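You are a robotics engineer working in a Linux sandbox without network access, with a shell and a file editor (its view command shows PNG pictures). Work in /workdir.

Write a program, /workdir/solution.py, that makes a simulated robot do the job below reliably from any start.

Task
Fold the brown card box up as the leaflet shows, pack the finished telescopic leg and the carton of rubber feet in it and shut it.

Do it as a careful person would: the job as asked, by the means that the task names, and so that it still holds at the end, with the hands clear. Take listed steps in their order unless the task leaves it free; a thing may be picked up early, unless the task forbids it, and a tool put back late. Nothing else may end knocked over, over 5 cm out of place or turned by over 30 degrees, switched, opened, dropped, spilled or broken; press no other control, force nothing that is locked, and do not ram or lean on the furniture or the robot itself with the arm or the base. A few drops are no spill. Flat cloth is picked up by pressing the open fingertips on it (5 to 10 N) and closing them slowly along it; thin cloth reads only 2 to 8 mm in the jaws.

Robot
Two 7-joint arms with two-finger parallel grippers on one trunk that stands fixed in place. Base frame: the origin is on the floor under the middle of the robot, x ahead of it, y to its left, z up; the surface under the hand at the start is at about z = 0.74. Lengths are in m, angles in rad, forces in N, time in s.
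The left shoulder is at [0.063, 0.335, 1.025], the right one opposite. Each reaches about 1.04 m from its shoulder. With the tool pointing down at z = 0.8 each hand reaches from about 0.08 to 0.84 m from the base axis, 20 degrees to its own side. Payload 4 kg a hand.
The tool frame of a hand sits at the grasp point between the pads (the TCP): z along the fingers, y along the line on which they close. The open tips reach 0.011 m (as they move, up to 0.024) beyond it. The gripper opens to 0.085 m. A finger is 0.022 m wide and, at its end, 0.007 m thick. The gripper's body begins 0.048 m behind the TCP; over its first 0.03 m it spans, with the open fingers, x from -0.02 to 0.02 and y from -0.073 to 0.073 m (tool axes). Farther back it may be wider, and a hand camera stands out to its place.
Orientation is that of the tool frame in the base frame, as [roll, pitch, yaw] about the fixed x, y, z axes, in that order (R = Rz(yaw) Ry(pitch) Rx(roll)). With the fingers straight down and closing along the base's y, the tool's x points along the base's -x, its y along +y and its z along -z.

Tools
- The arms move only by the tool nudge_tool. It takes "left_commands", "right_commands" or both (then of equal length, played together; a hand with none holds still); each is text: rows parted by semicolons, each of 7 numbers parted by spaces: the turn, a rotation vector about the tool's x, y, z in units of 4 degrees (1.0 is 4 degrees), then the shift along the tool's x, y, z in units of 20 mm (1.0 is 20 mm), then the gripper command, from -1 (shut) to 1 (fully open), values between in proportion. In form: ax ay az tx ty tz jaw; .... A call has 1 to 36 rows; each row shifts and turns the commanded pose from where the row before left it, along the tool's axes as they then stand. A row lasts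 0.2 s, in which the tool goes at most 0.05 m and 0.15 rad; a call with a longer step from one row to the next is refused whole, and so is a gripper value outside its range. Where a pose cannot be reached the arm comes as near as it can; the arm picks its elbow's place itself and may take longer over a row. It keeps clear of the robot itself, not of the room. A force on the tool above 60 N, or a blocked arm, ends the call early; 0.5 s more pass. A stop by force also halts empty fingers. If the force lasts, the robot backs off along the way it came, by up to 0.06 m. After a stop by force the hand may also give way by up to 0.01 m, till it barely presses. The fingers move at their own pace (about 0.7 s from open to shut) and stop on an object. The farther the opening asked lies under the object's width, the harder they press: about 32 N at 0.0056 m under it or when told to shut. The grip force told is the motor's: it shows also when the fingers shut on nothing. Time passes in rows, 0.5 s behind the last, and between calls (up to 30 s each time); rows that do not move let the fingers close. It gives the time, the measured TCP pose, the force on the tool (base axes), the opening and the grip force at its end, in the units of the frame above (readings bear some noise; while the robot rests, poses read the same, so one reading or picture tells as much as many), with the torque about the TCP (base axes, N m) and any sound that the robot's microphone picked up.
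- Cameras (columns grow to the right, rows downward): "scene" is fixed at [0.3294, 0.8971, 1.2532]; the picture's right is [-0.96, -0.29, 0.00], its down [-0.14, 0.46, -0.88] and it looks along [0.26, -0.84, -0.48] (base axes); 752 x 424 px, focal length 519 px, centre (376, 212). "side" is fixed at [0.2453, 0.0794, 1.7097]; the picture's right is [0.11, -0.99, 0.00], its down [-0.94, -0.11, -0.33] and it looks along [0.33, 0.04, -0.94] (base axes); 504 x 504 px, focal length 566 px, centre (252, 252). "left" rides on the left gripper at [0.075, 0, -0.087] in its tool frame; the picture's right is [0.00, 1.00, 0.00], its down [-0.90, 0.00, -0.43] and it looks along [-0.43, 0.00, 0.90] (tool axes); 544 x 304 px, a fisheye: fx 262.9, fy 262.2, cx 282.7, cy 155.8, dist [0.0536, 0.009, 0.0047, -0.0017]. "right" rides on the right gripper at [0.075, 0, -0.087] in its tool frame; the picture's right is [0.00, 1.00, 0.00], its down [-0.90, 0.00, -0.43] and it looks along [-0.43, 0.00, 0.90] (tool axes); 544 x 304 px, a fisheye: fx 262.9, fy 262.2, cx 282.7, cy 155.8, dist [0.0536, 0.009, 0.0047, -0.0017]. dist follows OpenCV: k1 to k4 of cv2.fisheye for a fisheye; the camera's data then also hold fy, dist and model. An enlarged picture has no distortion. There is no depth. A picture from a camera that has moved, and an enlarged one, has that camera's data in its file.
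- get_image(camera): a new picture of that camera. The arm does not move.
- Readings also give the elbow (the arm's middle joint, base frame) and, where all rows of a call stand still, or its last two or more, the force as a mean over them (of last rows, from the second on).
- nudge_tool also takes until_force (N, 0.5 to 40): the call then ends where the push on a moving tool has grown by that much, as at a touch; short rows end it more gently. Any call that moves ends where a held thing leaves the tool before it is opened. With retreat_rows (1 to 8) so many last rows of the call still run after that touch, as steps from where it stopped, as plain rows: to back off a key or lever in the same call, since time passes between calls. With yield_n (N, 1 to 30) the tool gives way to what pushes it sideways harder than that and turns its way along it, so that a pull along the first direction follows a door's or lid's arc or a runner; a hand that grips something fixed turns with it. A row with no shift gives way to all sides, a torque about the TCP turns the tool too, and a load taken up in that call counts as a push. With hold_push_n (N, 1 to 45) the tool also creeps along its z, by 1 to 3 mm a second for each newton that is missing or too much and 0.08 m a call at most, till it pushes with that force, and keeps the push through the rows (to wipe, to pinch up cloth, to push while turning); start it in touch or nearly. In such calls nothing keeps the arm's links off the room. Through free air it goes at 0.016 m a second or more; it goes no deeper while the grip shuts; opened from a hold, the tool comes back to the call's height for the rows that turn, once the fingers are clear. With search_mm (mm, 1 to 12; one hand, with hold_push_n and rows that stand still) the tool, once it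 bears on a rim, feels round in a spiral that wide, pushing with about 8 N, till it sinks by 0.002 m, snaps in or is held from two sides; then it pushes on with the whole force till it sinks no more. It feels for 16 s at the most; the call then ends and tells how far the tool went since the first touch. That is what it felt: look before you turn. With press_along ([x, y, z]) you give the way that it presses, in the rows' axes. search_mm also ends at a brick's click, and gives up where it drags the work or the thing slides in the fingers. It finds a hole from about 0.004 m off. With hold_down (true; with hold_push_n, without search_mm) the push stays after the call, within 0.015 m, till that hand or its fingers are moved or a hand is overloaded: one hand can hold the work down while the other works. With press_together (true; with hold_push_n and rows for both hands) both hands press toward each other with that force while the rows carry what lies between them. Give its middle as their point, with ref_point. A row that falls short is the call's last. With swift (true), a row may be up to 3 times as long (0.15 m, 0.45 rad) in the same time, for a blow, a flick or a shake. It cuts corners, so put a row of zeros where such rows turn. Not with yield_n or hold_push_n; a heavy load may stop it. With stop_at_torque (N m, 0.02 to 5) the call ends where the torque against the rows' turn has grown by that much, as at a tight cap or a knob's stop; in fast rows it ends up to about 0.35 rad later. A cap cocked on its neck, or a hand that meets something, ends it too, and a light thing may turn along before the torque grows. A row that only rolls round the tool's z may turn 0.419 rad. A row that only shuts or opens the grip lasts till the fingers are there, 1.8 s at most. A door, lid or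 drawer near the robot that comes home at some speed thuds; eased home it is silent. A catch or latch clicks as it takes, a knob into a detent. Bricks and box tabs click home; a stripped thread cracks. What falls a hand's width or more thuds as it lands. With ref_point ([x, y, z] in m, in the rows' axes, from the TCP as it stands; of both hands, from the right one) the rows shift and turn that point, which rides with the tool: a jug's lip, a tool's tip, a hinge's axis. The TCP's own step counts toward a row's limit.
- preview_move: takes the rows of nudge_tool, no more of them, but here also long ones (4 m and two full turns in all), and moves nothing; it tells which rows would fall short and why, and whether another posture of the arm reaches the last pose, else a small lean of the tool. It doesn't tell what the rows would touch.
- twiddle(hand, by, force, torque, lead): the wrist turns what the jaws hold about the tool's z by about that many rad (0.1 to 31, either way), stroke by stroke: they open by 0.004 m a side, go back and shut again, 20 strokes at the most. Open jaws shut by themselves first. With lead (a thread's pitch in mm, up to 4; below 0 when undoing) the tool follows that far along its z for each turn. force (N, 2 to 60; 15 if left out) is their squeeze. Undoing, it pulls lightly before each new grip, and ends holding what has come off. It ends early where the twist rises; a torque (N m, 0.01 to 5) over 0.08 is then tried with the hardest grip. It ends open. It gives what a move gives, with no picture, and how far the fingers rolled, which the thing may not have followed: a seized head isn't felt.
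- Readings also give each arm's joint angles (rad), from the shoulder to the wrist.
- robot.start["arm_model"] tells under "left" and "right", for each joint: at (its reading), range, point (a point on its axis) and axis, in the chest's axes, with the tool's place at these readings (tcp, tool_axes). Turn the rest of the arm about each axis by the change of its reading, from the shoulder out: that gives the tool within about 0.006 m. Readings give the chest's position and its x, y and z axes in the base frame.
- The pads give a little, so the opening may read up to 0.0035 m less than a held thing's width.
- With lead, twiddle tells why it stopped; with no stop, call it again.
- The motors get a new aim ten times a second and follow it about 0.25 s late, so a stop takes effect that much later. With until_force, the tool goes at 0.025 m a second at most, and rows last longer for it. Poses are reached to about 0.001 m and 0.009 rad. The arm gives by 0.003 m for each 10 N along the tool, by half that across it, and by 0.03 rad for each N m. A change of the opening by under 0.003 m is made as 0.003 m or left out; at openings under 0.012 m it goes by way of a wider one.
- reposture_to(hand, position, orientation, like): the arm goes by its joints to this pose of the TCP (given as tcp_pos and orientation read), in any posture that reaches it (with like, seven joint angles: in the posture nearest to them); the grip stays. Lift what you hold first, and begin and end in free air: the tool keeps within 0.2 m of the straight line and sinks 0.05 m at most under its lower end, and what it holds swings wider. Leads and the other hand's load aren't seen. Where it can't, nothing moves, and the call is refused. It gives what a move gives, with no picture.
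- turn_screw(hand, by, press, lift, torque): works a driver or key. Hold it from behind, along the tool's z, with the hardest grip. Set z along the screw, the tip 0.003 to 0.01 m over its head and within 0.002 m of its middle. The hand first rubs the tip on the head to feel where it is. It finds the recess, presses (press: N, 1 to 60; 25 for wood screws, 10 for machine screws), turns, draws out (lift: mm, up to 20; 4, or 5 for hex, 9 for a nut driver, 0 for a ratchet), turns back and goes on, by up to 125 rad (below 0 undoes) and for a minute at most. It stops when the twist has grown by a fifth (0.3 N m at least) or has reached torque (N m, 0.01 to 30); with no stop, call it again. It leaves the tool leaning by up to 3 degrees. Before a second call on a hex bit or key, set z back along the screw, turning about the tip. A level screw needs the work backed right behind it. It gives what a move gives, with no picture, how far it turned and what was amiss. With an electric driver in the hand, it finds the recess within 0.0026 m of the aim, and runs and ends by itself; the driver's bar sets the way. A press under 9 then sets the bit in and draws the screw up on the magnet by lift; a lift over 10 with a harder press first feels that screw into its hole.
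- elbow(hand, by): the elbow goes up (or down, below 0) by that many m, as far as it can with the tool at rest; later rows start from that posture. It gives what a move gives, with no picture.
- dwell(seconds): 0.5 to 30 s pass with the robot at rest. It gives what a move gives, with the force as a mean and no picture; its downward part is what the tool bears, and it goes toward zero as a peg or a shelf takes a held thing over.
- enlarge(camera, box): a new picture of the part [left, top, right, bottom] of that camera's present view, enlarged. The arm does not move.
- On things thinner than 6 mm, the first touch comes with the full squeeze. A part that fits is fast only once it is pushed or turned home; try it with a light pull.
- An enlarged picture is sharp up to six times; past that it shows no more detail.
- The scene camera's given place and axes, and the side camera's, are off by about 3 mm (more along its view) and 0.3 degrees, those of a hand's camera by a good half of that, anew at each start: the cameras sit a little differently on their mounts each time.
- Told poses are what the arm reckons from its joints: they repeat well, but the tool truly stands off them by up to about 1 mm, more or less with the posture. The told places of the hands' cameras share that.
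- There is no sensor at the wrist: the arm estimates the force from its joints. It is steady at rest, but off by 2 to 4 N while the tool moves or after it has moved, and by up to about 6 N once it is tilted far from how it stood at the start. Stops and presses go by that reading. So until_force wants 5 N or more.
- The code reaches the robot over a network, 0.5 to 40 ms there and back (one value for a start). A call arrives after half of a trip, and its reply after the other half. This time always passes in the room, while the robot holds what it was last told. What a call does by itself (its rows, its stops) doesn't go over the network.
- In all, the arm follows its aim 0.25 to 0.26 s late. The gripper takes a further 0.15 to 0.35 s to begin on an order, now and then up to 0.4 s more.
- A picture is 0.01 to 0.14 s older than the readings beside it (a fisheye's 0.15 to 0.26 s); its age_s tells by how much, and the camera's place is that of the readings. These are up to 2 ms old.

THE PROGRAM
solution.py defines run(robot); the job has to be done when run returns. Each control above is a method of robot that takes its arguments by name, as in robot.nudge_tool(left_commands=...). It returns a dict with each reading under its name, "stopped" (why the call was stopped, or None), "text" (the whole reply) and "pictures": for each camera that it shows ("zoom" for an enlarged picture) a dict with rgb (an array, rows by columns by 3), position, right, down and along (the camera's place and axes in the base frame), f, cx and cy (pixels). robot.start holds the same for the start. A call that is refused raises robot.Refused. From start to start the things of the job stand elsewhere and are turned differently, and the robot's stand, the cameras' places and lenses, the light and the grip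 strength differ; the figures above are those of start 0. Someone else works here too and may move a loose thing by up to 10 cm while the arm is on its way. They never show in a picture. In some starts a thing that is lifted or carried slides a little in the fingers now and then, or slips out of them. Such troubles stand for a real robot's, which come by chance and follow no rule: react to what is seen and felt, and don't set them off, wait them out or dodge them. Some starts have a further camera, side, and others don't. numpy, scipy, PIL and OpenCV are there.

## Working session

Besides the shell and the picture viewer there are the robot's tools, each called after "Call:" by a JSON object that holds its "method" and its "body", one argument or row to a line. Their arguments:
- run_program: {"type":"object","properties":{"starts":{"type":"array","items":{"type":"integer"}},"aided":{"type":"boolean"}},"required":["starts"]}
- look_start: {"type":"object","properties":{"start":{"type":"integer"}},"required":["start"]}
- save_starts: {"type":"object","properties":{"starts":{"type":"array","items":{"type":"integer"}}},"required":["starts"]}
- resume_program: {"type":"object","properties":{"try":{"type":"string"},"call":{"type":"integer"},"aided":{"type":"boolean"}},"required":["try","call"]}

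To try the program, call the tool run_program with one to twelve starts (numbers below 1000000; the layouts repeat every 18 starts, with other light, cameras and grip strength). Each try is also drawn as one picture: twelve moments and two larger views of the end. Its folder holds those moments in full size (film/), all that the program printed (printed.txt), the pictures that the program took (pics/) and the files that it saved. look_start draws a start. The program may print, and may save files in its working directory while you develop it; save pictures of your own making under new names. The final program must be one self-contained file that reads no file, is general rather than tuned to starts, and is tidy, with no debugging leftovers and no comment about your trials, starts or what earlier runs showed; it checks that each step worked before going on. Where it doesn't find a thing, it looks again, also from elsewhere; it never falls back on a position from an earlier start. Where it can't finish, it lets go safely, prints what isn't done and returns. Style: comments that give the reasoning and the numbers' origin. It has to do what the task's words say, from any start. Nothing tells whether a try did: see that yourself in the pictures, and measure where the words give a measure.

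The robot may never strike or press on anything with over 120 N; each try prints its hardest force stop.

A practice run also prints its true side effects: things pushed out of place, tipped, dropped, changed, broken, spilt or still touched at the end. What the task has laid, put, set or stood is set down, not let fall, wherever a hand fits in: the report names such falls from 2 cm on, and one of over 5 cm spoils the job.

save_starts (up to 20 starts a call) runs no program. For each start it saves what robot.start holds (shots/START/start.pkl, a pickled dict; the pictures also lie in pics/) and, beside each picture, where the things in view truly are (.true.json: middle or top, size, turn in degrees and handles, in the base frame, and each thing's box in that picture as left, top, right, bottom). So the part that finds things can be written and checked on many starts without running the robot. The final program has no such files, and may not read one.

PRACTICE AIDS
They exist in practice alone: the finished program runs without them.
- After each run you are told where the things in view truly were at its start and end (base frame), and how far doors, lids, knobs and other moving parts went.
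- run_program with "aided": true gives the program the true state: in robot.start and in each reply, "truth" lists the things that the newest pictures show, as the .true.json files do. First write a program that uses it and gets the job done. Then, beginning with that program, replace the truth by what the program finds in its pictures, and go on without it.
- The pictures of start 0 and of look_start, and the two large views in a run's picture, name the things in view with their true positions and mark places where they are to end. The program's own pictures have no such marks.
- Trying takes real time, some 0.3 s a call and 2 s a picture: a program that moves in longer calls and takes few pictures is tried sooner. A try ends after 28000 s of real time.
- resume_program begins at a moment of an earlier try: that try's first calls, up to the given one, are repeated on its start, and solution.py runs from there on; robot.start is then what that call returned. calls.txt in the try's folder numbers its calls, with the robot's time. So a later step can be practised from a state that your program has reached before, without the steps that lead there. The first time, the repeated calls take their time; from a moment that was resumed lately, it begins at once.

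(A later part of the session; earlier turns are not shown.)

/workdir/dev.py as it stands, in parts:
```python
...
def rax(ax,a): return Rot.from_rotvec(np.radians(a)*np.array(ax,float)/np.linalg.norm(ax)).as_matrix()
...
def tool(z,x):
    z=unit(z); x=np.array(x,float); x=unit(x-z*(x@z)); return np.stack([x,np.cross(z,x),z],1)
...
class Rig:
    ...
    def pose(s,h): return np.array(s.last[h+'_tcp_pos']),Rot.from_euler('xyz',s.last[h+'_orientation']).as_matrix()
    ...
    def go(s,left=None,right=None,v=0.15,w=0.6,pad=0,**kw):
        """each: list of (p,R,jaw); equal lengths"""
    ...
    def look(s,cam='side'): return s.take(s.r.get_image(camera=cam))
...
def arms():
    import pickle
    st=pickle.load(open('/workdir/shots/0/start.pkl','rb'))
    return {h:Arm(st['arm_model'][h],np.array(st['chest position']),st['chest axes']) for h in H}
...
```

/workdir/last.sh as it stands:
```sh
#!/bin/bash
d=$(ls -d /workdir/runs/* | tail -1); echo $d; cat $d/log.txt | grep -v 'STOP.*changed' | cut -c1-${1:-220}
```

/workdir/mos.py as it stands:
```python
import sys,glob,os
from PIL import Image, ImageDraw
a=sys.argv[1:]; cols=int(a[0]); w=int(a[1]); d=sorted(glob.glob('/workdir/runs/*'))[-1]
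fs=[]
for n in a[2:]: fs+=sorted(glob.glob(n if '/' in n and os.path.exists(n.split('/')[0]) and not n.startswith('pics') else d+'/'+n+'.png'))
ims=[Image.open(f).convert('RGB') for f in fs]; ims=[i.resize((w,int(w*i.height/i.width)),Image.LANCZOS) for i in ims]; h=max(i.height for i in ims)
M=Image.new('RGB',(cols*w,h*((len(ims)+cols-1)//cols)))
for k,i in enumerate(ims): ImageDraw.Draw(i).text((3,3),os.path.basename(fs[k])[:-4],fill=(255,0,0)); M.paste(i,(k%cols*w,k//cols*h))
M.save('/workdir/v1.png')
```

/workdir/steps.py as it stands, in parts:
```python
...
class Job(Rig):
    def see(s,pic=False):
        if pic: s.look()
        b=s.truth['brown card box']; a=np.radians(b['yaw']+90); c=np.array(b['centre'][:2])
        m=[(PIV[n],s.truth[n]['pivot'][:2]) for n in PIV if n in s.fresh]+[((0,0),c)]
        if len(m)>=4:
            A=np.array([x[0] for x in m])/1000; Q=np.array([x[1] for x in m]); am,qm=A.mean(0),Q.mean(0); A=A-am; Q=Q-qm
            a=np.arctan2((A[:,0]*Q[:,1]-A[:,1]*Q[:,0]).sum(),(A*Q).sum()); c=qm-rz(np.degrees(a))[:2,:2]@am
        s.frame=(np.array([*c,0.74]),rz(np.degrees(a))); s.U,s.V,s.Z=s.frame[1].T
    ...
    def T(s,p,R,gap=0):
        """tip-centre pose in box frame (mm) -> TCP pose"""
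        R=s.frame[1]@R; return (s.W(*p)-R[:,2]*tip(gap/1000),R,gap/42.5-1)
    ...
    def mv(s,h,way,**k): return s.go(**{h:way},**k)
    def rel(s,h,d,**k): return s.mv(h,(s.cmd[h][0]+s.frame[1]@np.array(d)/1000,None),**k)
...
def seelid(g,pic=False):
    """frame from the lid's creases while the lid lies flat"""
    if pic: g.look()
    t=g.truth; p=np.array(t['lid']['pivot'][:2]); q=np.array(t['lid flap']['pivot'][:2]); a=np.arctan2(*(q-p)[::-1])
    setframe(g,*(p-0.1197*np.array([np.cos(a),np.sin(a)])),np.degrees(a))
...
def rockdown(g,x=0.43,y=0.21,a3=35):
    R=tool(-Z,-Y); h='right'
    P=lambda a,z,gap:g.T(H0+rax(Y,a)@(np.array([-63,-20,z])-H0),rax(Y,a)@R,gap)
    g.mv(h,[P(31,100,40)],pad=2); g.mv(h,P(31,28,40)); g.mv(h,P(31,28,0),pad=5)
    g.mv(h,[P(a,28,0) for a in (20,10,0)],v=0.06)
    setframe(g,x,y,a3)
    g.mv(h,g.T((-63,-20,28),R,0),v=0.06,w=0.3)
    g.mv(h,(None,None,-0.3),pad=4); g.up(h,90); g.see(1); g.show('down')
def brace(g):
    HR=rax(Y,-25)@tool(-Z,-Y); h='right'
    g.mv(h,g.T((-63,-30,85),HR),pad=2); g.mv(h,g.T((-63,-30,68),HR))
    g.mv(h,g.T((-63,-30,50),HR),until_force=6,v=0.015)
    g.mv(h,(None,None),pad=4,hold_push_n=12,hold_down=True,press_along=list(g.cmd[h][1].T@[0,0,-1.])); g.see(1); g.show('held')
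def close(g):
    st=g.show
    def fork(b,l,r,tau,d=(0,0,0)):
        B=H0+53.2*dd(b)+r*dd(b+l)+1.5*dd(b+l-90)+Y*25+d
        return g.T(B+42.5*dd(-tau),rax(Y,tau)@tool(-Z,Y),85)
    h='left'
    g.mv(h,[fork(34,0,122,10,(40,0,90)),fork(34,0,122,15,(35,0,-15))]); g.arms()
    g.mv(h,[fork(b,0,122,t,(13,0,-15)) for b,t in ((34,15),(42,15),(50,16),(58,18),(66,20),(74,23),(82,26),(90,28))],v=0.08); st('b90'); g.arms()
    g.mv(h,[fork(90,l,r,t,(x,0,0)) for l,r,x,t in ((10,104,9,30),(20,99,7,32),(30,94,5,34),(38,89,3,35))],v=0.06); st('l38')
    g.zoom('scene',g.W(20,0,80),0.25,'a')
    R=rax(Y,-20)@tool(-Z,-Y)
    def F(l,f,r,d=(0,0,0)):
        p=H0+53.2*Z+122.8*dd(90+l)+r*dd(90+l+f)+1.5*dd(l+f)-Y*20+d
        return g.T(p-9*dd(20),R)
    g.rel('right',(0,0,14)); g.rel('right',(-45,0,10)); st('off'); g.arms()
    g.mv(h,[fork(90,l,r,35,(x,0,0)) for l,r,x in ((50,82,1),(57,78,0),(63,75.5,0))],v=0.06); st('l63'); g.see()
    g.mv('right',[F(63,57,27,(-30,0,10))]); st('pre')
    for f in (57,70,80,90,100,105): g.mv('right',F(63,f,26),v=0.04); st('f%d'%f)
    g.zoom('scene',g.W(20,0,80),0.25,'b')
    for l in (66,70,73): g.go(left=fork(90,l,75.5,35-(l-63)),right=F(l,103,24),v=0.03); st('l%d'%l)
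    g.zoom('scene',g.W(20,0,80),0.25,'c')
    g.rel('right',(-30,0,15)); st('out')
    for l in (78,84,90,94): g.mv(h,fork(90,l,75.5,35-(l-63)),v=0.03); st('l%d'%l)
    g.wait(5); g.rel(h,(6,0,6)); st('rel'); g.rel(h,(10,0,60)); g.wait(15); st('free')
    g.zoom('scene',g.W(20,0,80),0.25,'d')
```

View /workdir/v1.png

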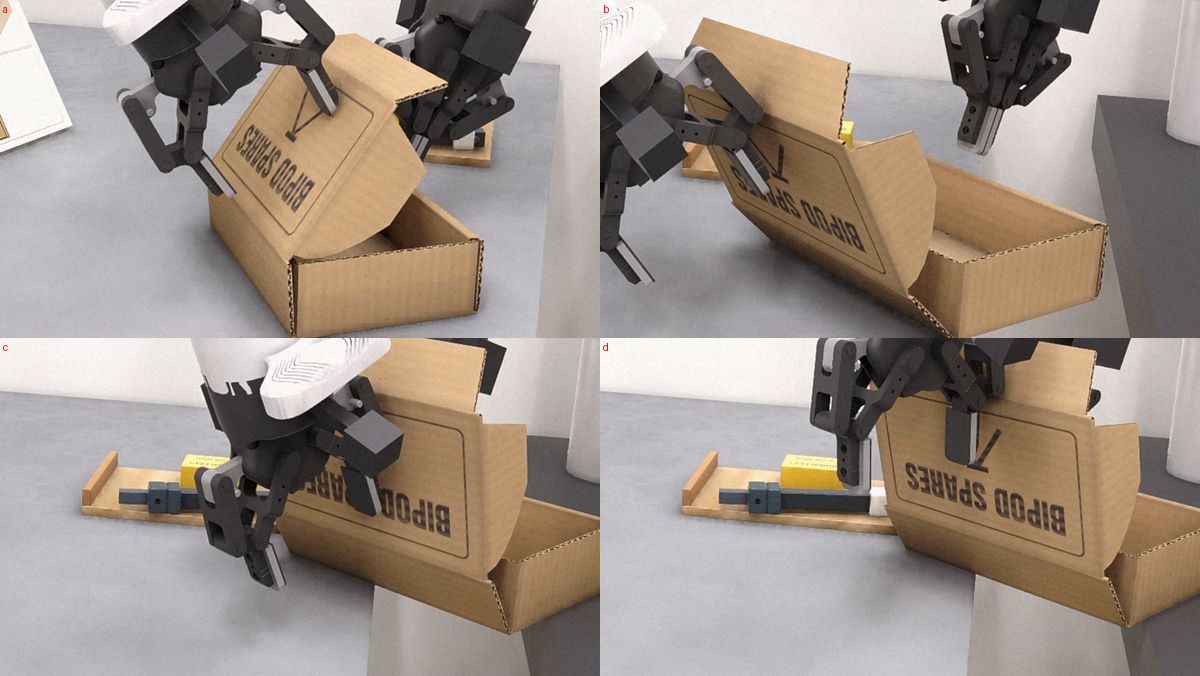

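```bash
cd /workdir
python3 - <<'E'
s=open('/workdir/steps.py').read()
s=s.replace("HR=rax(Y,-25)@tool(-Z,-Y); h='right'","HR=tool(rax(X,42)@-Z,-Y); h='right'")
s=s.replace("g.mv(h,g.T((-63,-30,85),HR),pad=2); g.mv(h,g.T((-63,-30,68),HR))","g.mv(h,g.T((-61,-81,90),HR),pad=2); g.mv(h,g.T((-61,-81,72),HR))")
s=s.replace("g.T((-63,-30,50),HR)","g.T((-61,-81,55),HR)").replace("hold_push_n=12","hold_push_n=15")
s=s.replace("+Y*25+d","-Y*10+d").replace("-Y*20+d","-Y*10+d")
s=s.replace("""    g.rel('right',(0,0,14)); g.rel('right',(-45,0,10)); st('off'); g.arms()
""","")
s=s.replace("""st('l63'); g.see()
    g.mv('right',[F(63,57,27,(-30,0,10))]); st('pre')""","""st('l63'); g.arms()
    g.rel('right',(0,0,12),v=0.05); st('off'); g.see()
    g.mv('right',[g.T((-80,-105,85),tool(rax(X,42)@-Z,-Y)),g.T((-115,-100,100),R),F(63,57,27,(-35,0,5))]); st('pre'); g.arms(); g.see()""")
open('/workdir/steps.py','w').write(s)
E
grep -n get_image runs/036_start8/calls.txt | tail -12 | head -6 | tr '\n' ';'
cat > solution.py <<'E'
import sys; sys.path.insert(0,'/workdir')
from steps import *
def run(robot):
    g=Job(robot); g.look(); g.look('scene'); g.mute=('ear','inner','top','front','side'); seelid(g,1)
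    rockdown(g,a3=40); brace(g); g.arms(); close(g)
E
```

```text
201:201 363.7 s get_image;207:207 371.7 s get_image;227:227 406.8 s get_image;249:249 444.3 s get_image;250:250 444.3 s get_image;251:251 444.4 s get_image;
```

Call:
{"method": "resume_program", "body": {
  "try": "033_start8",
  "call": 248,
  "aided": true
}}

```text
start 8: the program ran to its end; ended at 515 s after 48 calls; force stops 0; side effects: spares box flap is still touched; picture: runs/037_start8/film.png
truly, at the start (base frame, m): brown card box middle [0.463, 0.151, 0.741], turned -81.0 degrees; finished telescopic leg middle [0.431, -0.073, 0.76], turned 3.0 degrees; brown card box inside top [0.465, 0.151, 0.743], turned -81.0 degrees; carton of rubber feet middle [0.43, -0.136, 0.76], turned 3.0 degrees; brown card box left back ear middle [0.535, 0.287, 0.741], turned to 0.0 degrees (shut 90.0, open 0.0); brown card box left side middle [0.444, 0.273, 0.741], turned to 0.0 degrees (shut 90.0, open 0.0); order board middle [0.439, -0.105, 0.752], turned -87.0 degrees; brown card box left lid wing middle [0.628, 0.289, 0.741], turned to 0.0 degrees (shut 90.0, open 0.0); brown card box left front ear middle [0.353, 0.258, 0.741], turned to -0.0 degrees (shut 90.0, open 0.0); brown card box back wall middle [0.555, 0.165, 0.741], turned to -0.0 degrees (shut 90.0, open 0.0); brown card box right side middle [0.482, 0.029, 0.741], turned to 0.0 degrees (shut 90.0, open 0.0); brown card box lid middle [0.642, 0.179, 0.741], turned to -0.0 degrees (shut 90.0, open 0.0); brown card box right back ear middle [0.573, 0.043, 0.741], turned to 0.0 degrees (shut 90.0, open 0.0); brown card box right front ear middle [0.39, 0.015, 0.741], turned to -0.0 degrees (shut 90.0,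 open 0.0); brown card box front wall middle [0.371, 0.137, 0.741], turned to -0.0 degrees (shut 90.0, open 0.0); brown card box lid flap middle [0.724, 0.191, 0.741], turned to 0.0 degrees (shut 90.0, open 0.0)
truly, at the end (base frame, m): brown card box middle [0.433, 0.211, 0.741], turned -50.0 degrees; finished telescopic leg middle [0.423, -0.057, 0.761], turned 15.0 degrees; brown card box inside top [0.434, 0.212, 0.743], turned -50.0 degrees; carton of rubber feet middle [0.43, -0.136, 0.76], turned 3.0 degrees; brown card box lid flap middle [0.38, 0.167, 0.818], turned to 37.1 degrees (shut 90.0, open 0.0); brown card box wall top middle [0.384, 0.17, 0.795], turned to 84.6 degrees (shut 90.0, open 0.0); brown card box lid middle [0.441, 0.218, 0.811], turned to 78.5 degrees (shut 90.0, open 0.0); brown card box front wall middle [0.381, 0.168, 0.768], turned to 89.5 degrees (shut 90.0, open 0.0); brown card box inner wall middle [0.387, 0.173, 0.769], turned to 94.6 degrees (shut 90.0, open 0.0); brown card box back wall middle [0.485, 0.255, 0.768], turned to 86.3 degrees (shut 90.0, open 0.0); brown card box right back ear middle [0.525, 0.2, 0.768], turned to 89.4 degrees (shut 90.0, open 0.0); brown card box right lid wing middle [0.494, 0.141, 0.792], turned to 87.7 degrees (shut 90.0, open 0.0); brown card box left back ear middle [0.438, 0.303, 0.768], turned to 89.4 degrees (shut 90.0, open 0.0); brown card box left lid wing middle [0.375, 0.284, 0.792], turned to 87.9 degrees (shut 90.0, open 0.0); brown card box right side middle [0.495, 0.137, 0.768], turned to 89.3 degrees (shut 90.0, open 0.0); brown card box left side middle [0.371, 0.285, 0.768], turned to 89.6 degrees (shut 90.0, open 0.0)
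truly, parts that move: brown card box left back ear turns from 90 (shut) to 0 (open) degrees: 0 at the start, 0 to 90 on the way, 89.4 at the end; brown card box left side turns from 90 (shut) to 0 (open) degrees: 0 at the start, 0 to 89.7 on the way, 89.6 at the end; brown card box left lid wing turns from 90 (shut) to 0 (open) degrees: 0 at the start, 0 to 88 on the way, 87.9 at the end; brown card box left front ear turns from 90 (shut) to 0 (open) degrees: -0 at the start, -0 to 90.1 on the way, 90.1 at the end; brown card box back wall turns from 90 (shut) to 0 (open) degrees: -0 at the start, -0 to 90.5 on the way, 86.3 at the end; brown card box right side turns from 90 (shut) to 0 (open) degrees: 0 at the start, 0 to 89.4 on the way, 89.3 at the end; brown card box lid turns from 90 (shut) to 0 (open) degrees: -0 at the start, -0.5 to 89.5 on the way, 78.5 at the end; brown card box right back ear turns from 90 (shut) to 0 (open) degrees: 0 at the start, 0 to 90 on the way, 89.4 at the end
```

```bash
cd /workdir; ./last.sh; python3 mos.py 2 600 a b c d
```

```text
/workdir/runs/037_start8
down L(246.0 -68.2 199.8)F(-1 -1 0) R(-63.2 -19.3 90.4)F(-0 -1 -1) box 0 0 1 40 0 bw=33.8 lf=57.2 rlw=86.9
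held L(245.5 -68.6 200.0)F(-1 1 -0) R(-59.7 -80.6 62.9)F(-5 -0 15) box 0 0 1 40 0 bw=33.8 lf=57.2 rlw=86.9
 l q[ 0.14  0.79  0.28  1.   -0.21  1.39 -1.49] e[0.36 0.29 1.32] r q[ 0.32  1.01 -0.3   1.3  -0.54  1.08 -1.05] e[ 0.4  -0.22  1.25] D [[523, 486, 473], [523, 436, 436], [602, 387, 323]]
 l q[-0.06  1.1   0.34  0.81 -0.42  1.52 -1.94] e[0.44 0.36 1.21] r q[ 0.32  1.02 -0.3   1.3  -0.54  1.08 -1.05] e[ 0.4  -0.22  1.25] D [[581, 475, 435], [582, 470, 443], [749, 497, 362]]
b90 L(117.9 -9.6 142.5)F(-1 1 -2) R(-59.3 -80.5 62.9)F(-4 0 15) box 0 0 2 40 0 bw=84.7 llw=87.1 l=5.6 lf=57.3 rlw=86.9
 l q[ 0.07  0.83  0.3   1.25 -0.45  1.55 -1.98] e[0.37 0.31 1.31] r q[ 0.32  1.02 -0.3   1.3  -0.54  1.08 -1.05] e[ 0.4  -0.22  1.25] D [[541, 495, 472], [541, 449, 435], [622, 378, 215]]
l38 L(50.3 -10.1 102.7)F(-0 -1 3) R(-59.2 -80.4 62.9)F(-5 0 15) box 0 0 1 40 0 bw=90.5 llw=87.1 l=36.5 lf=57.2 rlw=86.9
l63 L(34.1 -9.8 66.9)F(1 1 2) R(-59.0 -80.3 62.8)F(-4 1 15) box 0 0 1 40 0 bw=90.5 llw=87.8 l=61.4 lf=57.1 rlw=87.5
 l q[ 0.11  0.88  0.24  1.49 -0.53  1.36 -1.91] e[0.39 0.3  1.29] r q[ 0.32  1.02 -0.3   1.3  -0.54  1.08 -1.05] e[ 0.4  -0.22  1.25] D [[525, 471, 459], [525, 403, 362], [609, 366, 132]]
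off L(34.5 -9.7 67.1)F(1 1 2) R(-60.7 -80.3 65.4)F(-1 2 -1) box 0 0 1 40 0 bw=90.5 llw=87.8 l=61.2 lf=57.1 rlw=87.5
pre L(34.5 -10.0 67.1)F(1 1 2) R(-111.1 -8.9 90.9)F(-0 1 -0) box 0 0 1 40 0 bw=90.5 llw=87.8 l=61.1 lf=57.1 rlw=87.5
 l q[ 0.11  0.88  0.24  1.49 -0.53  1.36 -1.91] e[0.38 0.3  1.29] r q[ 1.33  0.59  0.35  1.83 -0.17  0.44 -1.79] e[ 0.12 -0.1   1.37] D [[472, 255, 255], [486, 303, 303], [696, 404, 164]]
f57 L(36.1 -9.7 69.4)F(2 2 5) R(-77.6 -9.9 83.7)F(-4 1 -3) box 0 0 1 40 0 bw=88.6 llw=87.7 l=61.1 lf=70.1 rlw=87.4
f70 L(34.4 -10.0 67.3)F(3 1 1) R(-71.7 -9.1 81.2)F(-1 1 -1) box 1 -1 1 40 0 bw=89.6 llw=87.8 l=62.5 lf=77.4 rlw=87.5
f80 L(34.3 -10.2 67.4)F(3 -1 1) R(-68.6 -9.6 78.7)F(-1 1 1) box 1 0 1 40 0 bw=89.6 llw=87.8 l=62.9 lf=81.9 rlw=87.5
f90 L(34.4 -10.1 67.4)F(4 -0 1) R(-65.9 -9.3 75.6)F(-1 2 1) box 1 0 1 40 0 bw=89.5 llw=87.8 l=63.5 lf=86.8 rlw=87.5
f100 L(34.8 -10.2 67.4)F(5 -0 1) R(-61.4 -9.4 73.8)F(-2 1 1) box 2 -1 1 40 0 bw=89.1 llw=87.8 l=63.7 lf=94.2 rlw=87.5
f105 L(34.9 -10.1 67.4)F(5 -0 0) R(-59.6 -9.5 73.5)F(-2 1 1) box 2 -1 1 40 0 bw=89.0 llw=87.8 l=63.7 lf=97.6 rlw=87.5
l66 L(34.4 -9.6 66.0)F(-0 1 3) R(-61.2 -9.4 68.6)F(-2 1 0) box 1 0 1 40 0 bw=88.4 llw=87.8 l=66.8 lf=95.6 rlw=87.5
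l70 L(33.6 -9.9 64.1)F(1 1 5) R(-62.6 -9.4 61.7)F(-1 1 1) box 2 -1 1 40 0 bw=88.2 llw=87.8 l=70.4 lf=93.3 rlw=87.6
l73 L(35.0 -9.7 64.9)F(3 2 5) R(-63.3 -9.1 57.3)F(-4 1 4) box 2 -1 1 40 0 bw=85.5 llw=87.8 l=73.5 lf=90.0 rlw=87.6
out L(34.2 -10.1 65.1)F(2 1 8) R(-93.2 -9.4 69.6)F(0 2 0) box 2 -1 1 40 0 bw=85.7 llw=87.8 l=73.4 lf=87.7 rlw=87.6
l78 L(32.4 -9.9 58.8)F(0 -1 3) R(-93.3 -9.7 69.3)F(0 2 0) box 1 -1 1 40 0 bw=90.4 llw=87.9 l=76.2 lf=57.7 rlw=87.7
l84 L(32.6 -9.8 55.0)F(-1 0 2) R(-93.1 -9.7 69.4)F(0 2 -0) box 0 0 1 40 0 bw=90.4 llw=87.9 l=81.7 lf=56.7 rlw=87.8
l90 L(32.9 -10.1 54.2)F(2 2 7) R(-93.2 -9.6 69.4)F(0 2 -0) box 0 0 1 40 0 bw=90.5 llw=88.0 l=85.4 lf=34.7 rlw=87.9
l94 L(32.4 -10.2 53.9)F(-4 2 9) R(-93.2 -9.6 69.5)F(0 2 -1) box 0 0 1 40 0 bw=88.6 llw=88.0 l=88.7 lf=16.5 rlw=87.9
rel L(38.9 -10.0 56.2)F(-1 -1 6) R(-93.3 -9.7 69.4)F(0 2 -1) box 2 -1 1 40 0 bw=87.4 llw=88.0 l=89.4 lf=20.0 rlw=87.9
free L(48.9 -10.3 115.1)F(-2 0 -1) R(-93.1 -9.7 69.5)F(0 2 -0) box 2 -1 1 40 0 bw=86.3 llw=87.9 l=78.5 lf=37.1 rlw=87.7
```

View /workdir/v1.png

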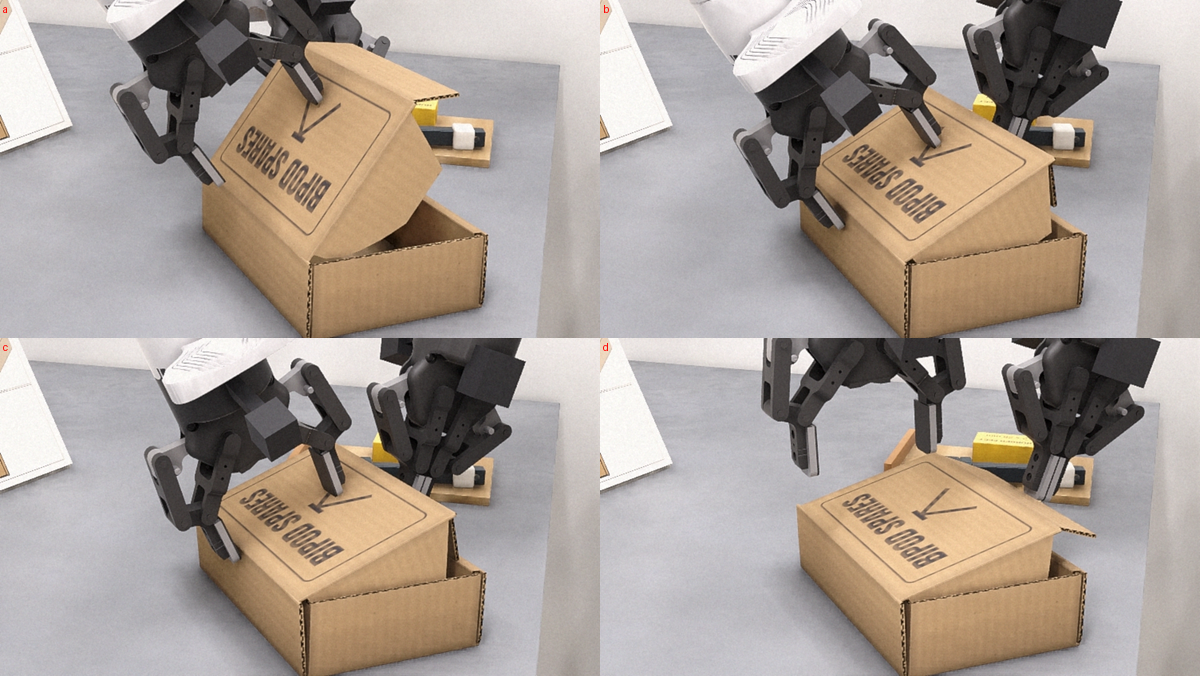

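```bash
cd /workdir
python3 - <<'E'
s=open('/workdir/steps.py').read()
s=s.replace("""    g.rel('right',(0,0,12),v=0.05); st('off'); g.see()""","""    g.rel('right',(0,-5,22),v=0.05); g.cmd['right']=g.pose('right'); st('off'); g.see()""")
s=s.replace("for f in (57,70,80,90,100,105): g.mv('right',F(63,f,26),v=0.04); st('f%d'%f)","for f in (57,70,85,100,110,118): g.mv('right',F(63,f,27),v=0.04); st('f%d'%f)")
s=s.replace("right=F(l,103,24)","right=F(l,116,24)").replace("for l in (66,70,73)","for l in (66,70,74)")
open('/workdir/steps.py','w').write(s)
E
grep -n -B1 -A3 enlarge runs/037_start8/calls.txt | tr '\n' ';'; grep -n get_image runs/037_start8/calls.txt | tail -12 | tr '\n' ';'
cat > solution.py <<'E'
import sys; sys.path.insert(0,'/workdir')
from steps import *
def run(robot):
    g=Job(robot); g.look(); g.look('scene'); g.mute=('ear','inner','top','front','side'); g.see(1)
    close(g)
E
```

```text
117-117 247.3 s nudge_tool;118:118 247.4 s enlarge;119-119 248.3 s nudge_tool;120-120 249.1 s nudge_tool;121-121 250.3 s nudge_tool;122:122 250.3 s enlarge;123-123 251.8 s nudge_tool;124-124 253.0 s nudge_tool;125:125 253.0 s enlarge;126-126 254.5 s nudge_tool;127-127 254.5 s get_image;128-128 255.7 s nudge_tool;--;137-137 267.6 s get_image;138:138 267.6 s enlarge;139-139 268.6 s nudge_tool;140-140 269.3 s nudge_tool;141-141 270.0 s nudge_tool;--;174-174 323.6 s get_image;175:175 323.7 s enlarge;176-176 326.6 s nudge_tool;177-177 327.3 s nudge_tool;178-178 328.9 s nudge_tool;--;268-268 473.2 s get_image;269:269 473.2 s enlarge;270-270 474.7 s nudge_tool;271-271 476.4 s nudge_tool;272-272 479.7 s nudge_tool;--;279-279 484.9 s get_image;280:280 484.9 s enlarge;281-281 485.8 s nudge_tool;282-282 486.7 s nudge_tool;283-283 487.7 s nudge_tool;284-284 487.7 s get_image;285:285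 487.7 s enlarge;286-286 488.9 s nudge_tool;287-287 489.7 s nudge_tool;288-288 490.4 s nudge_tool;--;295-295 514.9 s get_image;296:296 514.9 s enlarge;201:201 363.7 s get_image;207:207 371.7 s get_image;227:227 406.8 s get_image;249:249 444.3 s get_image;250:250 444.3 s get_image;251:251 444.4 s get_image;259:259 457.6 s get_image;264:264 463.9 s get_image;268:268 473.2 s get_image;279:279 484.9 s get_image;284:284 487.7 s get_image;295:295 514.9 s get_image;
```

Call:
{"method": "resume_program", "body": {
  "try": "037_start8",
  "call": 264,
  "aided": true
}}

```text
start 8: the program ran to its end; ended at 516 s after 35 calls; force stops 0; side effects: spares box flap is still touched; picture: runs/038_start8/film.png
truly, at the start (base frame, m): brown card box middle [0.463, 0.151, 0.741], turned -81.0 degrees; finished telescopic leg middle [0.431, -0.073, 0.76], turned 3.0 degrees; brown card box inside top [0.465, 0.151, 0.743], turned -81.0 degrees; carton of rubber feet middle [0.43, -0.136, 0.76], turned 3.0 degrees; brown card box left back ear middle [0.535, 0.287, 0.741], turned to 0.0 degrees (shut 90.0, open 0.0); brown card box left side middle [0.444, 0.273, 0.741], turned to 0.0 degrees (shut 90.0, open 0.0); order board middle [0.439, -0.105, 0.752], turned -87.0 degrees; brown card box left lid wing middle [0.628, 0.289, 0.741], turned to 0.0 degrees (shut 90.0, open 0.0); brown card box left front ear middle [0.353, 0.258, 0.741], turned to -0.0 degrees (shut 90.0, open 0.0); brown card box back wall middle [0.555, 0.165, 0.741], turned to -0.0 degrees (shut 90.0, open 0.0); brown card box right side middle [0.482, 0.029, 0.741], turned to 0.0 degrees (shut 90.0, open 0.0); brown card box lid middle [0.642, 0.179, 0.741], turned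 to -0.0 degrees (shut 90.0, open 0.0); brown card box right back ear middle [0.573, 0.043, 0.741], turned to 0.0 degrees (shut 90.0, open 0.0); brown card box right front ear middle [0.39, 0.015, 0.741], turned to -0.0 degrees (shut 90.0, open 0.0); brown card box front wall middle [0.371, 0.137, 0.741], turned to -0.0 degrees (shut 90.0, open 0.0); brown card box lid flap middle [0.724, 0.191, 0.741], turned to 0.0 degrees (shut 90.0, open 0.0)
truly, at the end (base frame, m): brown card box middle [0.431, 0.211, 0.741], turned -50.0 degrees; finished telescopic leg middle [0.423, -0.057, 0.761], turned 15.0 degrees; brown card box inside top [0.432, 0.212, 0.743], turned -50.0 degrees; carton of rubber feet middle [0.43, -0.136, 0.76], turned 3.0 degrees; brown card box lid flap middle [0.377, 0.166, 0.822], turned to 30.5 degrees (shut 90.0, open 0.0); brown card box wall top middle [0.382, 0.17, 0.795], turned to 84.3 degrees (shut 90.0, open 0.0); brown card box lid middle [0.439, 0.217, 0.811], turned to 78.2 degrees (shut 90.0, open 0.0); brown card box front wall middle [0.379, 0.168, 0.768], turned to 89.5 degrees (shut 90.0, open 0.0); brown card box inner wall middle [0.385, 0.172, 0.769], turned to 94.9 degrees (shut 90.0, open 0.0); brown card box back wall middle [0.483, 0.254, 0.768], turned to 86.2 degrees (shut 90.0, open 0.0); brown card box right back ear middle [0.523, 0.199, 0.768], turned to 89.4 degrees (shut 90.0, open 0.0); brown card box right lid wing middle [0.492, 0.141, 0.793], turned to 87.7 degrees (shut 90.0, open 0.0); brown card box left back ear middle [0.436, 0.303, 0.768], turned to 89.4 degrees (shut 90.0, open 0.0); brown card box left lid wing middle [0.373, 0.283, 0.793], turned to 87.9 degrees (shut 90.0, open 0.0); brown card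 box right side middle [0.493, 0.136, 0.768], turned to 89.3 degrees (shut 90.0, open 0.0); brown card box left side middle [0.369, 0.285, 0.768], turned to 89.6 degrees (shut 90.0, open 0.0)
truly, parts that move: brown card box left back ear turns from 90 (shut) to 0 (open) degrees: 0 at the start, 0 to 90 on the way, 89.4 at the end; brown card box left side turns from 90 (shut) to 0 (open) degrees: 0 at the start, 0 to 89.7 on the way, 89.6 at the end; brown card box left lid wing turns from 90 (shut) to 0 (open) degrees: 0 at the start, 0 to 88 on the way, 87.9 at the end; brown card box left front ear turns from 90 (shut) to 0 (open) degrees: -0 at the start, -0 to 90.1 on the way, 90.1 at the end; brown card box back wall turns from 90 (shut) to 0 (open) degrees: -0 at the start, -0 to 90.5 on the way, 86.2 at the end; brown card box right side turns from 90 (shut) to 0 (open) degrees: 0 at the start, 0 to 89.4 on the way, 89.3 at the end; brown card box lid turns from 90 (shut) to 0 (open) degrees: -0 at the start, -0.5 to 90.5 on the way, 78.2 at the end; brown card box right back ear turns from 90 (shut) to 0 (open) degrees: 0 at the start, 0 to 90 on the way, 89.4 at the end
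```

```bash
cd /workdir; ./last.sh | grep -v ' q\['; python3 mos.py 2 600 c d
```

```text
/workdir/runs/038_start8
b90 L(117.7 -10.1 142.9)F(-0 0 -2) R(-59.4 -80.7 62.9)F(-4 0 15) box 0 0 2 40 0 bw=84.7 llw=87.1 l=5.7 lf=57.3 rlw=86.9
l38 L(50.3 -9.7 102.7)F(1 1 2) R(-59.3 -80.6 62.9)F(-4 0 15) box 0 0 2 40 0 bw=90.5 llw=87.1 l=36.4 lf=57.1 rlw=86.9
l63 L(34.1 -9.7 67.6)F(1 -0 3) R(-59.2 -80.5 62.9)F(-4 0 15) box 0 0 1 40 0 bw=90.5 llw=87.8 l=61.1 lf=57.1 rlw=87.5
off L(34.6 -9.3 67.4)F(1 1 2) R(-60.5 -85.9 74.3)F(-0 2 -2) box 0 0 1 40 0 bw=90.5 llw=87.8 l=61.0 lf=57.1 rlw=87.5
pre L(34.4 -9.6 67.4)F(1 0 2) R(-110.2 -10.1 101.7)F(0 1 -1) box 0 0 1 40 0 bw=90.5 llw=87.8 l=60.8 lf=57.1 rlw=87.5
f57 L(34.6 -9.4 67.3)F(0 1 2) R(-75.7 -8.9 97.2)F(1 2 -1) box 0 0 1 40 0 bw=90.5 llw=87.8 l=60.9 lf=57.8 rlw=87.5
f70 L(34.6 -9.4 67.1)F(1 0 1) R(-73.2 -9.2 92.5)F(-0 2 -0) box 0 0 1 40 0 bw=90.4 llw=87.8 l=61.2 lf=65.8 rlw=87.5
f85 L(34.9 -9.2 67.1)F(2 1 1) R(-68.2 -9.0 86.9)F(-2 0 0) box 3 0 1 40 0 bw=90.1 llw=87.8 l=62.4 lf=73.1 rlw=87.5
f100 L(35.4 -9.3 67.6)F(3 1 2) R(-62.0 -8.9 83.8)F(-3 2 0) box 3 0 1 40 0 bw=89.8 llw=87.8 l=62.4 lf=84.5 rlw=87.5
f110 L(35.6 -9.3 67.8)F(3 1 2) R(-58.1 -9.1 82.2)F(-4 2 0) box 3 0 1 40 0 bw=89.5 llw=87.8 l=62.5 lf=92.7 rlw=87.5
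f118 L(36.0 -9.6 67.8)F(4 1 2) R(-54.8 -8.9 81.2)F(-5 2 0) box 3 0 1 40 0 bw=88.9 llw=87.8 l=63.0 lf=99.5 rlw=87.5
l66 L(35.2 -9.9 67.1)F(3 1 3) R(-56.8 -9.0 78.3)F(-4 2 -1) box 3 0 1 40 0 bw=88.9 llw=87.8 l=65.3 lf=96.0 rlw=87.5
l70 L(34.6 -10.0 64.6)F(3 1 2) R(-58.5 -9.5 71.0)F(-4 1 -1) box 3 0 1 40 0 bw=87.9 llw=87.8 l=70.4 lf=93.9 rlw=87.6
l74 L(35.9 -9.7 65.4)F(4 1 9) R(-57.9 -8.8 67.1)F(-4 0 5) box 3 0 1 40 0 bw=85.5 llw=87.8 l=73.5 lf=91.1 rlw=87.6
out L(32.3 -9.6 61.6)F(0 1 1) R(-87.4 -9.1 78.7)F(1 0 -1) box 1 0 1 40 0 bw=90.4 llw=87.9 l=72.2 lf=58.0 rlw=87.7
l78 L(32.3 -10.0 57.8)F(1 1 1) R(-87.3 -9.0 78.4)F(1 0 -2) box 0 0 1 40 0 bw=90.5 llw=87.9 l=76.6 lf=57.8 rlw=87.7
l84 L(31.6 -8.6 54.6)F(1 -1 2) R(-87.0 -8.9 78.4)F(1 0 -2) box -2 1 1 40 0 bw=90.4 llw=87.9 l=82.1 lf=54.9 rlw=87.8
l90 L(32.4 -9.7 53.7)F(-0 -0 7) R(-87.2 -8.9 78.4)F(1 0 -2) box -1 1 1 40 0 bw=90.5 llw=88.0 l=85.7 lf=32.5 rlw=87.9
l94 L(32.3 -9.3 52.9)F(-2 1 9) R(-87.4 -8.9 78.5)F(1 0 -2) box -1 1 1 40 0 bw=87.7 llw=88.0 l=90.2 lf=8.3 rlw=87.9
rel L(38.4 -9.8 55.4)F(-2 1 4) R(-87.3 -9.0 78.4)F(1 0 -2) box 0 0 1 40 0 bw=87.4 llw=88.0 l=90.1 lf=12.9 rlw=87.9
free L(48.6 -9.4 113.9)F(-2 -1 -0) R(-87.2 -8.9 78.5)F(1 0 -1) box 1 1 1 40 0 bw=86.2 llw=87.9 l=78.2 lf=30.5 rlw=87.7
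```

View /workdir/v1.png

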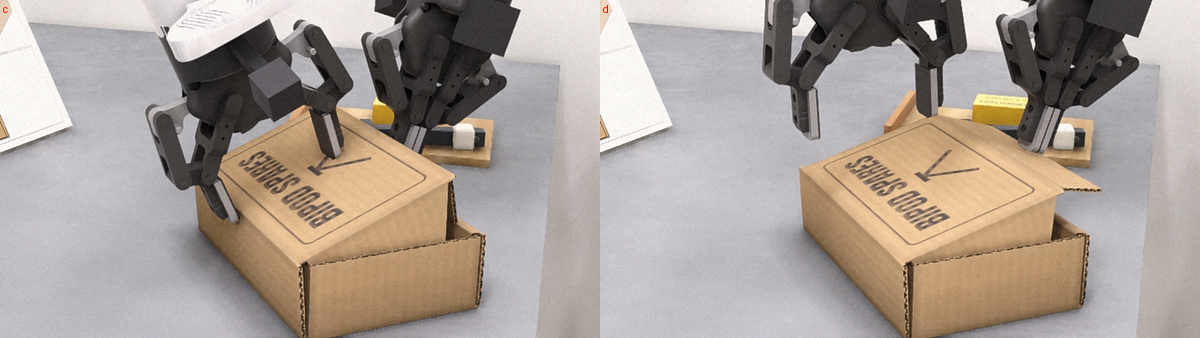

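```bash
cd /workdir; python3 - <<'E'
s=open('/workdir/steps.py').read()
s=s.replace("for f in (57,70,85,100,110,118): g.mv('right',F(63,f,27),v=0.04); st('f%d'%f)",
"for u,z in ((-76,94),(-68,86),(-58,81),(-47,80)): g.mv('right',g.T((u,-10,z),R),v=0.04); st('f%d'%u)")
s=s.replace("for l in (66,70,74): g.go(left=fork(90,l,75.5,35-(l-63)),right=F(l,116,24),v=0.03); st('l%d'%l)",
"for l,u,z in ((67,-48,74),(71,-50,68),(76,-53,65)): g.go(left=fork(90,l,75.5,35-(l-63)),right=g.T((u,-10,z),R),v=0.03); st('l%d'%l)")
open('/workdir/steps.py','w').write(s)
E
```

```text
(no output)
```

Call:
{"method": "resume_program", "body": {
  "try": "037_start8",
  "call": 264,
  "aided": true
}}

```text
start 8: the program ran to its end; ended at 514 s after 33 calls; force stops 0; side effects: none; picture: runs/039_start8/film.png
truly, at the start (base frame, m): brown card box middle [0.463, 0.151, 0.741], turned -81.0 degrees; finished telescopic leg middle [0.431, -0.073, 0.76], turned 3.0 degrees; brown card box inside top [0.465, 0.151, 0.743], turned -81.0 degrees; carton of rubber feet middle [0.43, -0.136, 0.76], turned 3.0 degrees; brown card box left back ear middle [0.535, 0.287, 0.741], turned to 0.0 degrees (shut 90.0, open 0.0); brown card box left side middle [0.444, 0.273, 0.741], turned to 0.0 degrees (shut 90.0, open 0.0); order board middle [0.439, -0.105, 0.752], turned -87.0 degrees; brown card box left lid wing middle [0.628, 0.289, 0.741], turned to 0.0 degrees (shut 90.0, open 0.0); brown card box left front ear middle [0.353, 0.258, 0.741], turned to -0.0 degrees (shut 90.0, open 0.0); brown card box back wall middle [0.555, 0.165, 0.741], turned to -0.0 degrees (shut 90.0, open 0.0); brown card box right side middle [0.482, 0.029, 0.741], turned to 0.0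 degrees (shut 90.0, open 0.0); brown card box lid middle [0.642, 0.179, 0.741], turned to -0.0 degrees (shut 90.0, open 0.0); brown card box right back ear middle [0.573, 0.043, 0.741], turned to 0.0 degrees (shut 90.0, open 0.0); brown card box right front ear middle [0.39, 0.015, 0.741], turned to -0.0 degrees (shut 90.0, open 0.0); brown card box front wall middle [0.371, 0.137, 0.741], turned to -0.0 degrees (shut 90.0, open 0.0); brown card box lid flap middle [0.724, 0.191, 0.741], turned to 0.0 degrees (shut 90.0, open 0.0)
truly, at the end (base frame, m): brown card box middle [0.429, 0.207, 0.741], turned -50.0 degrees; finished telescopic leg middle [0.423, -0.057, 0.761], turned 15.0 degrees; brown card box inside top [0.431, 0.208, 0.743], turned -50.0 degrees; carton of rubber feet middle [0.43, -0.136, 0.76], turned 3.0 degrees; brown card box wall top middle [0.381, 0.167, 0.795], turned to 84.8 degrees (shut 90.0, open 0.0); brown card box front wall middle [0.378, 0.165, 0.768], turned to 89.5 degrees (shut 90.0, open 0.0); brown card box inner wall middle [0.383, 0.169, 0.769], turned to 94.4 degrees (shut 90.0, open 0.0); brown card box lid flap middle [0.387, 0.172, 0.768], turned to 85.3 degrees (shut 90.0, open 0.0); brown card box lid middle [0.435, 0.212, 0.792], turned to 94.5 degrees (shut 90.0, open 0.0); brown card box back wall middle [0.481, 0.25, 0.768], turned to 87.7 degrees (shut 90.0, open 0.0); brown card box left front ear middle [0.338, 0.219, 0.768], turned to 89.6 degrees (shut 90.0, open 0.0); brown card box right back ear middle [0.521, 0.196, 0.768], turned to 89.5 degrees (shut 90.0, open 0.0); brown card box left back ear middle [0.435, 0.3, 0.768], turned to 89.5 degrees (shut 90.0, open 0.0); brown card box right lid wing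 middle [0.492, 0.139, 0.772], turned to 88.0 degrees (shut 90.0, open 0.0); brown card box right side middle [0.491, 0.133, 0.768], turned to 89.7 degrees (shut 90.0, open 0.0); brown card box left lid wing middle [0.374, 0.282, 0.772], turned to 88.0 degrees (shut 90.0, open 0.0)
truly, parts that move: brown card box left back ear turns from 90 (shut) to 0 (open) degrees: 0 at the start, 0 to 90 on the way, 89.5 at the end; brown card box left side turns from 90 (shut) to 0 (open) degrees: 0 at the start, 0 to 89.7 on the way, 89.6 at the end; brown card box left lid wing turns from 90 (shut) to 0 (open) degrees: 0 at the start, 0 to 88 on the way, 88 at the end; brown card box left front ear turns from 90 (shut) to 0 (open) degrees: -0 at the start, -0 to 90.1 on the way, 89.6 at the end; brown card box back wall turns from 90 (shut) to 0 (open) degrees: -0 at the start, -0 to 90.5 on the way, 87.7 at the end; brown card box right side turns from 90 (shut) to 0 (open) degrees: 0 at the start, 0 to 89.7 on the way, 89.7 at the end; brown card box lid turns from 90 (shut) to 0 (open) degrees: -0 at the start, -0.5 to 94.5 on the way, 94.5 at the end; brown card box right back ear turns from 90 (shut) to 0 (open) degrees: 0 at the start, 0 to 90 on the way, 89.5 at the end
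```

```bash
cd /workdir; ./last.sh | grep -v ' q\[' | tail -15; python3 mos.py 2 600 c d
```

```text
pre L(34.7 -9.3 66.5)F(1 1 0) R(-111.3 -9.1 100.6)F(-0 1 -1) box 0 0 1 40 0 bw=90.5 llw=87.8 l=61.4 lf=57.1 rlw=87.5
f-76 L(34.8 -9.1 66.4)F(0 1 1) R(-76.7 -9.1 94.1)F(-0 2 -1) box 0 0 1 40 0 bw=90.5 llw=87.8 l=61.4 lf=59.3 rlw=87.5
f-68 L(35.0 -9.1 66.3)F(1 1 0) R(-69.2 -9.3 86.4)F(-2 1 -0) box 1 0 1 40 0 bw=90.3 llw=87.8 l=62.3 lf=73.8 rlw=87.5
f-58 L(35.7 -9.1 66.5)F(3 1 1) R(-60.2 -8.9 81.0)F(-3 2 -1) box 3 0 1 40 0 bw=89.9 llw=87.8 l=62.9 lf=89.3 rlw=87.5
f-47 L(36.8 -9.1 67.2)F(4 1 2) R(-50.3 -8.8 79.2)F(-6 1 -1) box 3 0 1 40 0 bw=88.3 llw=87.8 l=63.9 lf=109.8 rlw=87.5
l67 L(35.4 -9.5 65.3)F(2 -0 5) R(-51.3 -9.3 72.3)F(-5 2 -2) box 4 0 1 40 0 bw=87.9 llw=87.8 l=67.8 lf=111.4 rlw=87.5
l71 L(35.1 -9.5 63.5)F(4 -0 5) R(-52.8 -9.5 66.4)F(-4 1 -3) box 4 0 1 40 0 bw=87.0 llw=87.8 l=72.1 lf=108.2 rlw=87.6
l76 L(34.7 -9.8 60.3)F(3 2 4) R(-55.8 -9.7 62.6)F(-5 1 -2) box 4 0 1 40 0 bw=86.2 llw=87.9 l=77.7 lf=100.1 rlw=87.7
out L(33.5 -9.7 59.4)F(0 1 3) R(-83.7 -9.0 80.4)F(1 -0 -1) box -1 0 1 40 0 bw=86.3 llw=87.9 l=78.7 lf=94.4 rlw=87.7
l78 L(33.1 -9.9 58.2)F(-1 -2 4) R(-83.7 -9.0 80.5)F(1 -0 -1) box -2 -1 1 40 0 bw=86.5 llw=87.9 l=80.3 lf=94.1 rlw=87.7
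l84 L(33.6 -9.2 55.2)F(1 1 3) R(-83.8 -9.1 80.4)F(1 -0 -1) box -3 0 1 40 0 bw=87.0 llw=87.9 l=85.3 lf=92.4 rlw=87.8
l90 L(32.3 -9.8 51.6)F(2 -1 0) R(-83.8 -9.1 80.4)F(1 -0 -1) box -3 -1 1 40 0 bw=87.5 llw=88.0 l=91.7 lf=87.9 rlw=87.9
l94 L(33.2 -10.1 49.6)F(-1 -0 1) R(-83.8 -9.1 80.4)F(1 0 -1) box -3 -2 1 40 0 bw=87.7 llw=88.0 l=94.3 lf=85.5 rlw=88.0
rel L(39.4 -8.8 55.1)F(-0 -1 -0) R(-83.8 -9.1 80.4)F(1 0 -1) box -3 -1 1 40 0 bw=87.7 llw=88.0 l=94.5 lf=85.3 rlw=88.0
free L(49.5 -9.4 115.1)F(1 -0 1) R(-83.8 -9.1 80.4)F(1 0 -1) box -3 -1 1 40 0 bw=87.7 llw=88.0 l=94.5 lf=85.3 rlw=88.0
```

View /workdir/v1.png

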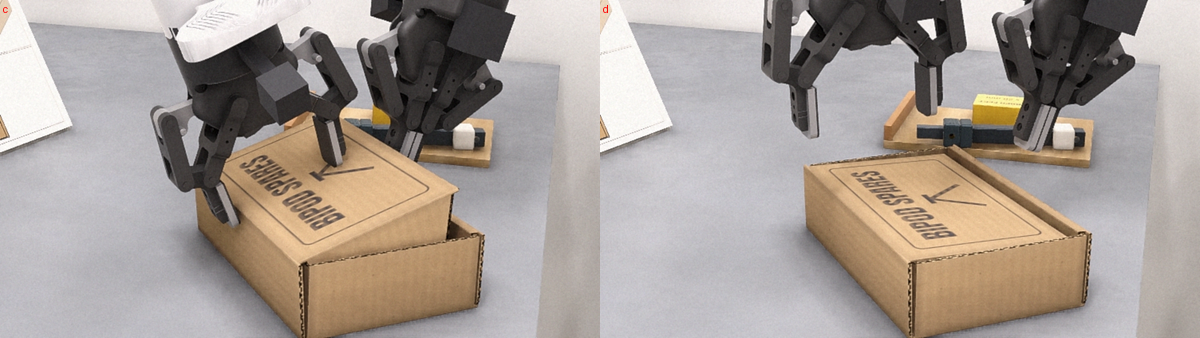

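```bash
cd /workdir
cp steps.py steps_039.py
```

```text
(no output)
```

Call:
{"method": "save_starts", "body": {
  "starts": [18,19,20,21,22,23,24,25,26,27,28,29,30,31,32,33,34,35]
}}

```text
shots/18: start.pkl, pics/000_scene.true.json, pics/000_right.true.json, pics/000_left.true.json, pics/000_side.true.json
shots/19: start.pkl, pics/000_scene.true.json, pics/000_right.true.json, pics/000_left.true.json, pics/000_side.true.json
shots/20: start.pkl, pics/000_scene.true.json, pics/000_right.true.json, pics/000_left.true.json, pics/000_side.true.json
shots/21: start.pkl, pics/000_scene.true.json, pics/000_right.true.json, pics/000_left.true.json, pics/000_side.true.json
shots/22: start.pkl, pics/000_scene.true.json, pics/000_right.true.json, pics/000_left.true.json, pics/000_side.true.json
shots/23: start.pkl, pics/000_scene.true.json, pics/000_right.true.json, pics/000_left.true.json, pics/000_side.true.json
shots/24: start.pkl, pics/000_scene.true.json, pics/000_right.true.json, pics/000_left.true.json, pics/000_side.true.json
shots/25: start.pkl, pics/000_scene.true.json, pics/000_right.true.json, pics/000_left.true.json, pics/000_side.true.json
shots/26: start.pkl, pics/000_scene.true.json, pics/000_right.true.json, pics/000_left.true.json, pics/000_side.true.json
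shots/27: start.pkl, pics/000_scene.true.json, pics/000_right.true.json, pics/000_left.true.json, pics/000_side.true.json
shots/28: start.pkl, pics/000_scene.true.json, pics/000_right.true.json, pics/000_left.true.json, pics/000_side.true.json
shots/29: start.pkl, pics/000_scene.true.json, pics/000_right.true.json, pics/000_left.true.json, pics/000_side.true.json
shots/30: start.pkl, pics/000_scene.true.json, pics/000_right.true.json, pics/000_left.true.json, pics/000_side.true.json
shots/31: start.pkl, pics/000_scene.true.json, pics/000_right.true.json, pics/000_left.true.json, pics/000_side.true.json
shots/32: start.pkl, pics/000_scene.true.json, pics/000_right.true.json, pics/000_left.true.json, pics/000_side.true.json
shots/33: start.pkl, pics/000_scene.true.json, pics/000_right.true.json, pics/000_left.true.json, pics/000_side.true.json
shots/34: start.pkl, pics/000_scene.true.json, pics/000_right.true.json, pics/000_left.true.json, pics/000_side.true.json
shots/35: start.pkl, pics/000_scene.true.json, pics/000_right.true.json, pics/000_left.true.json, pics/000_side.true.json
```

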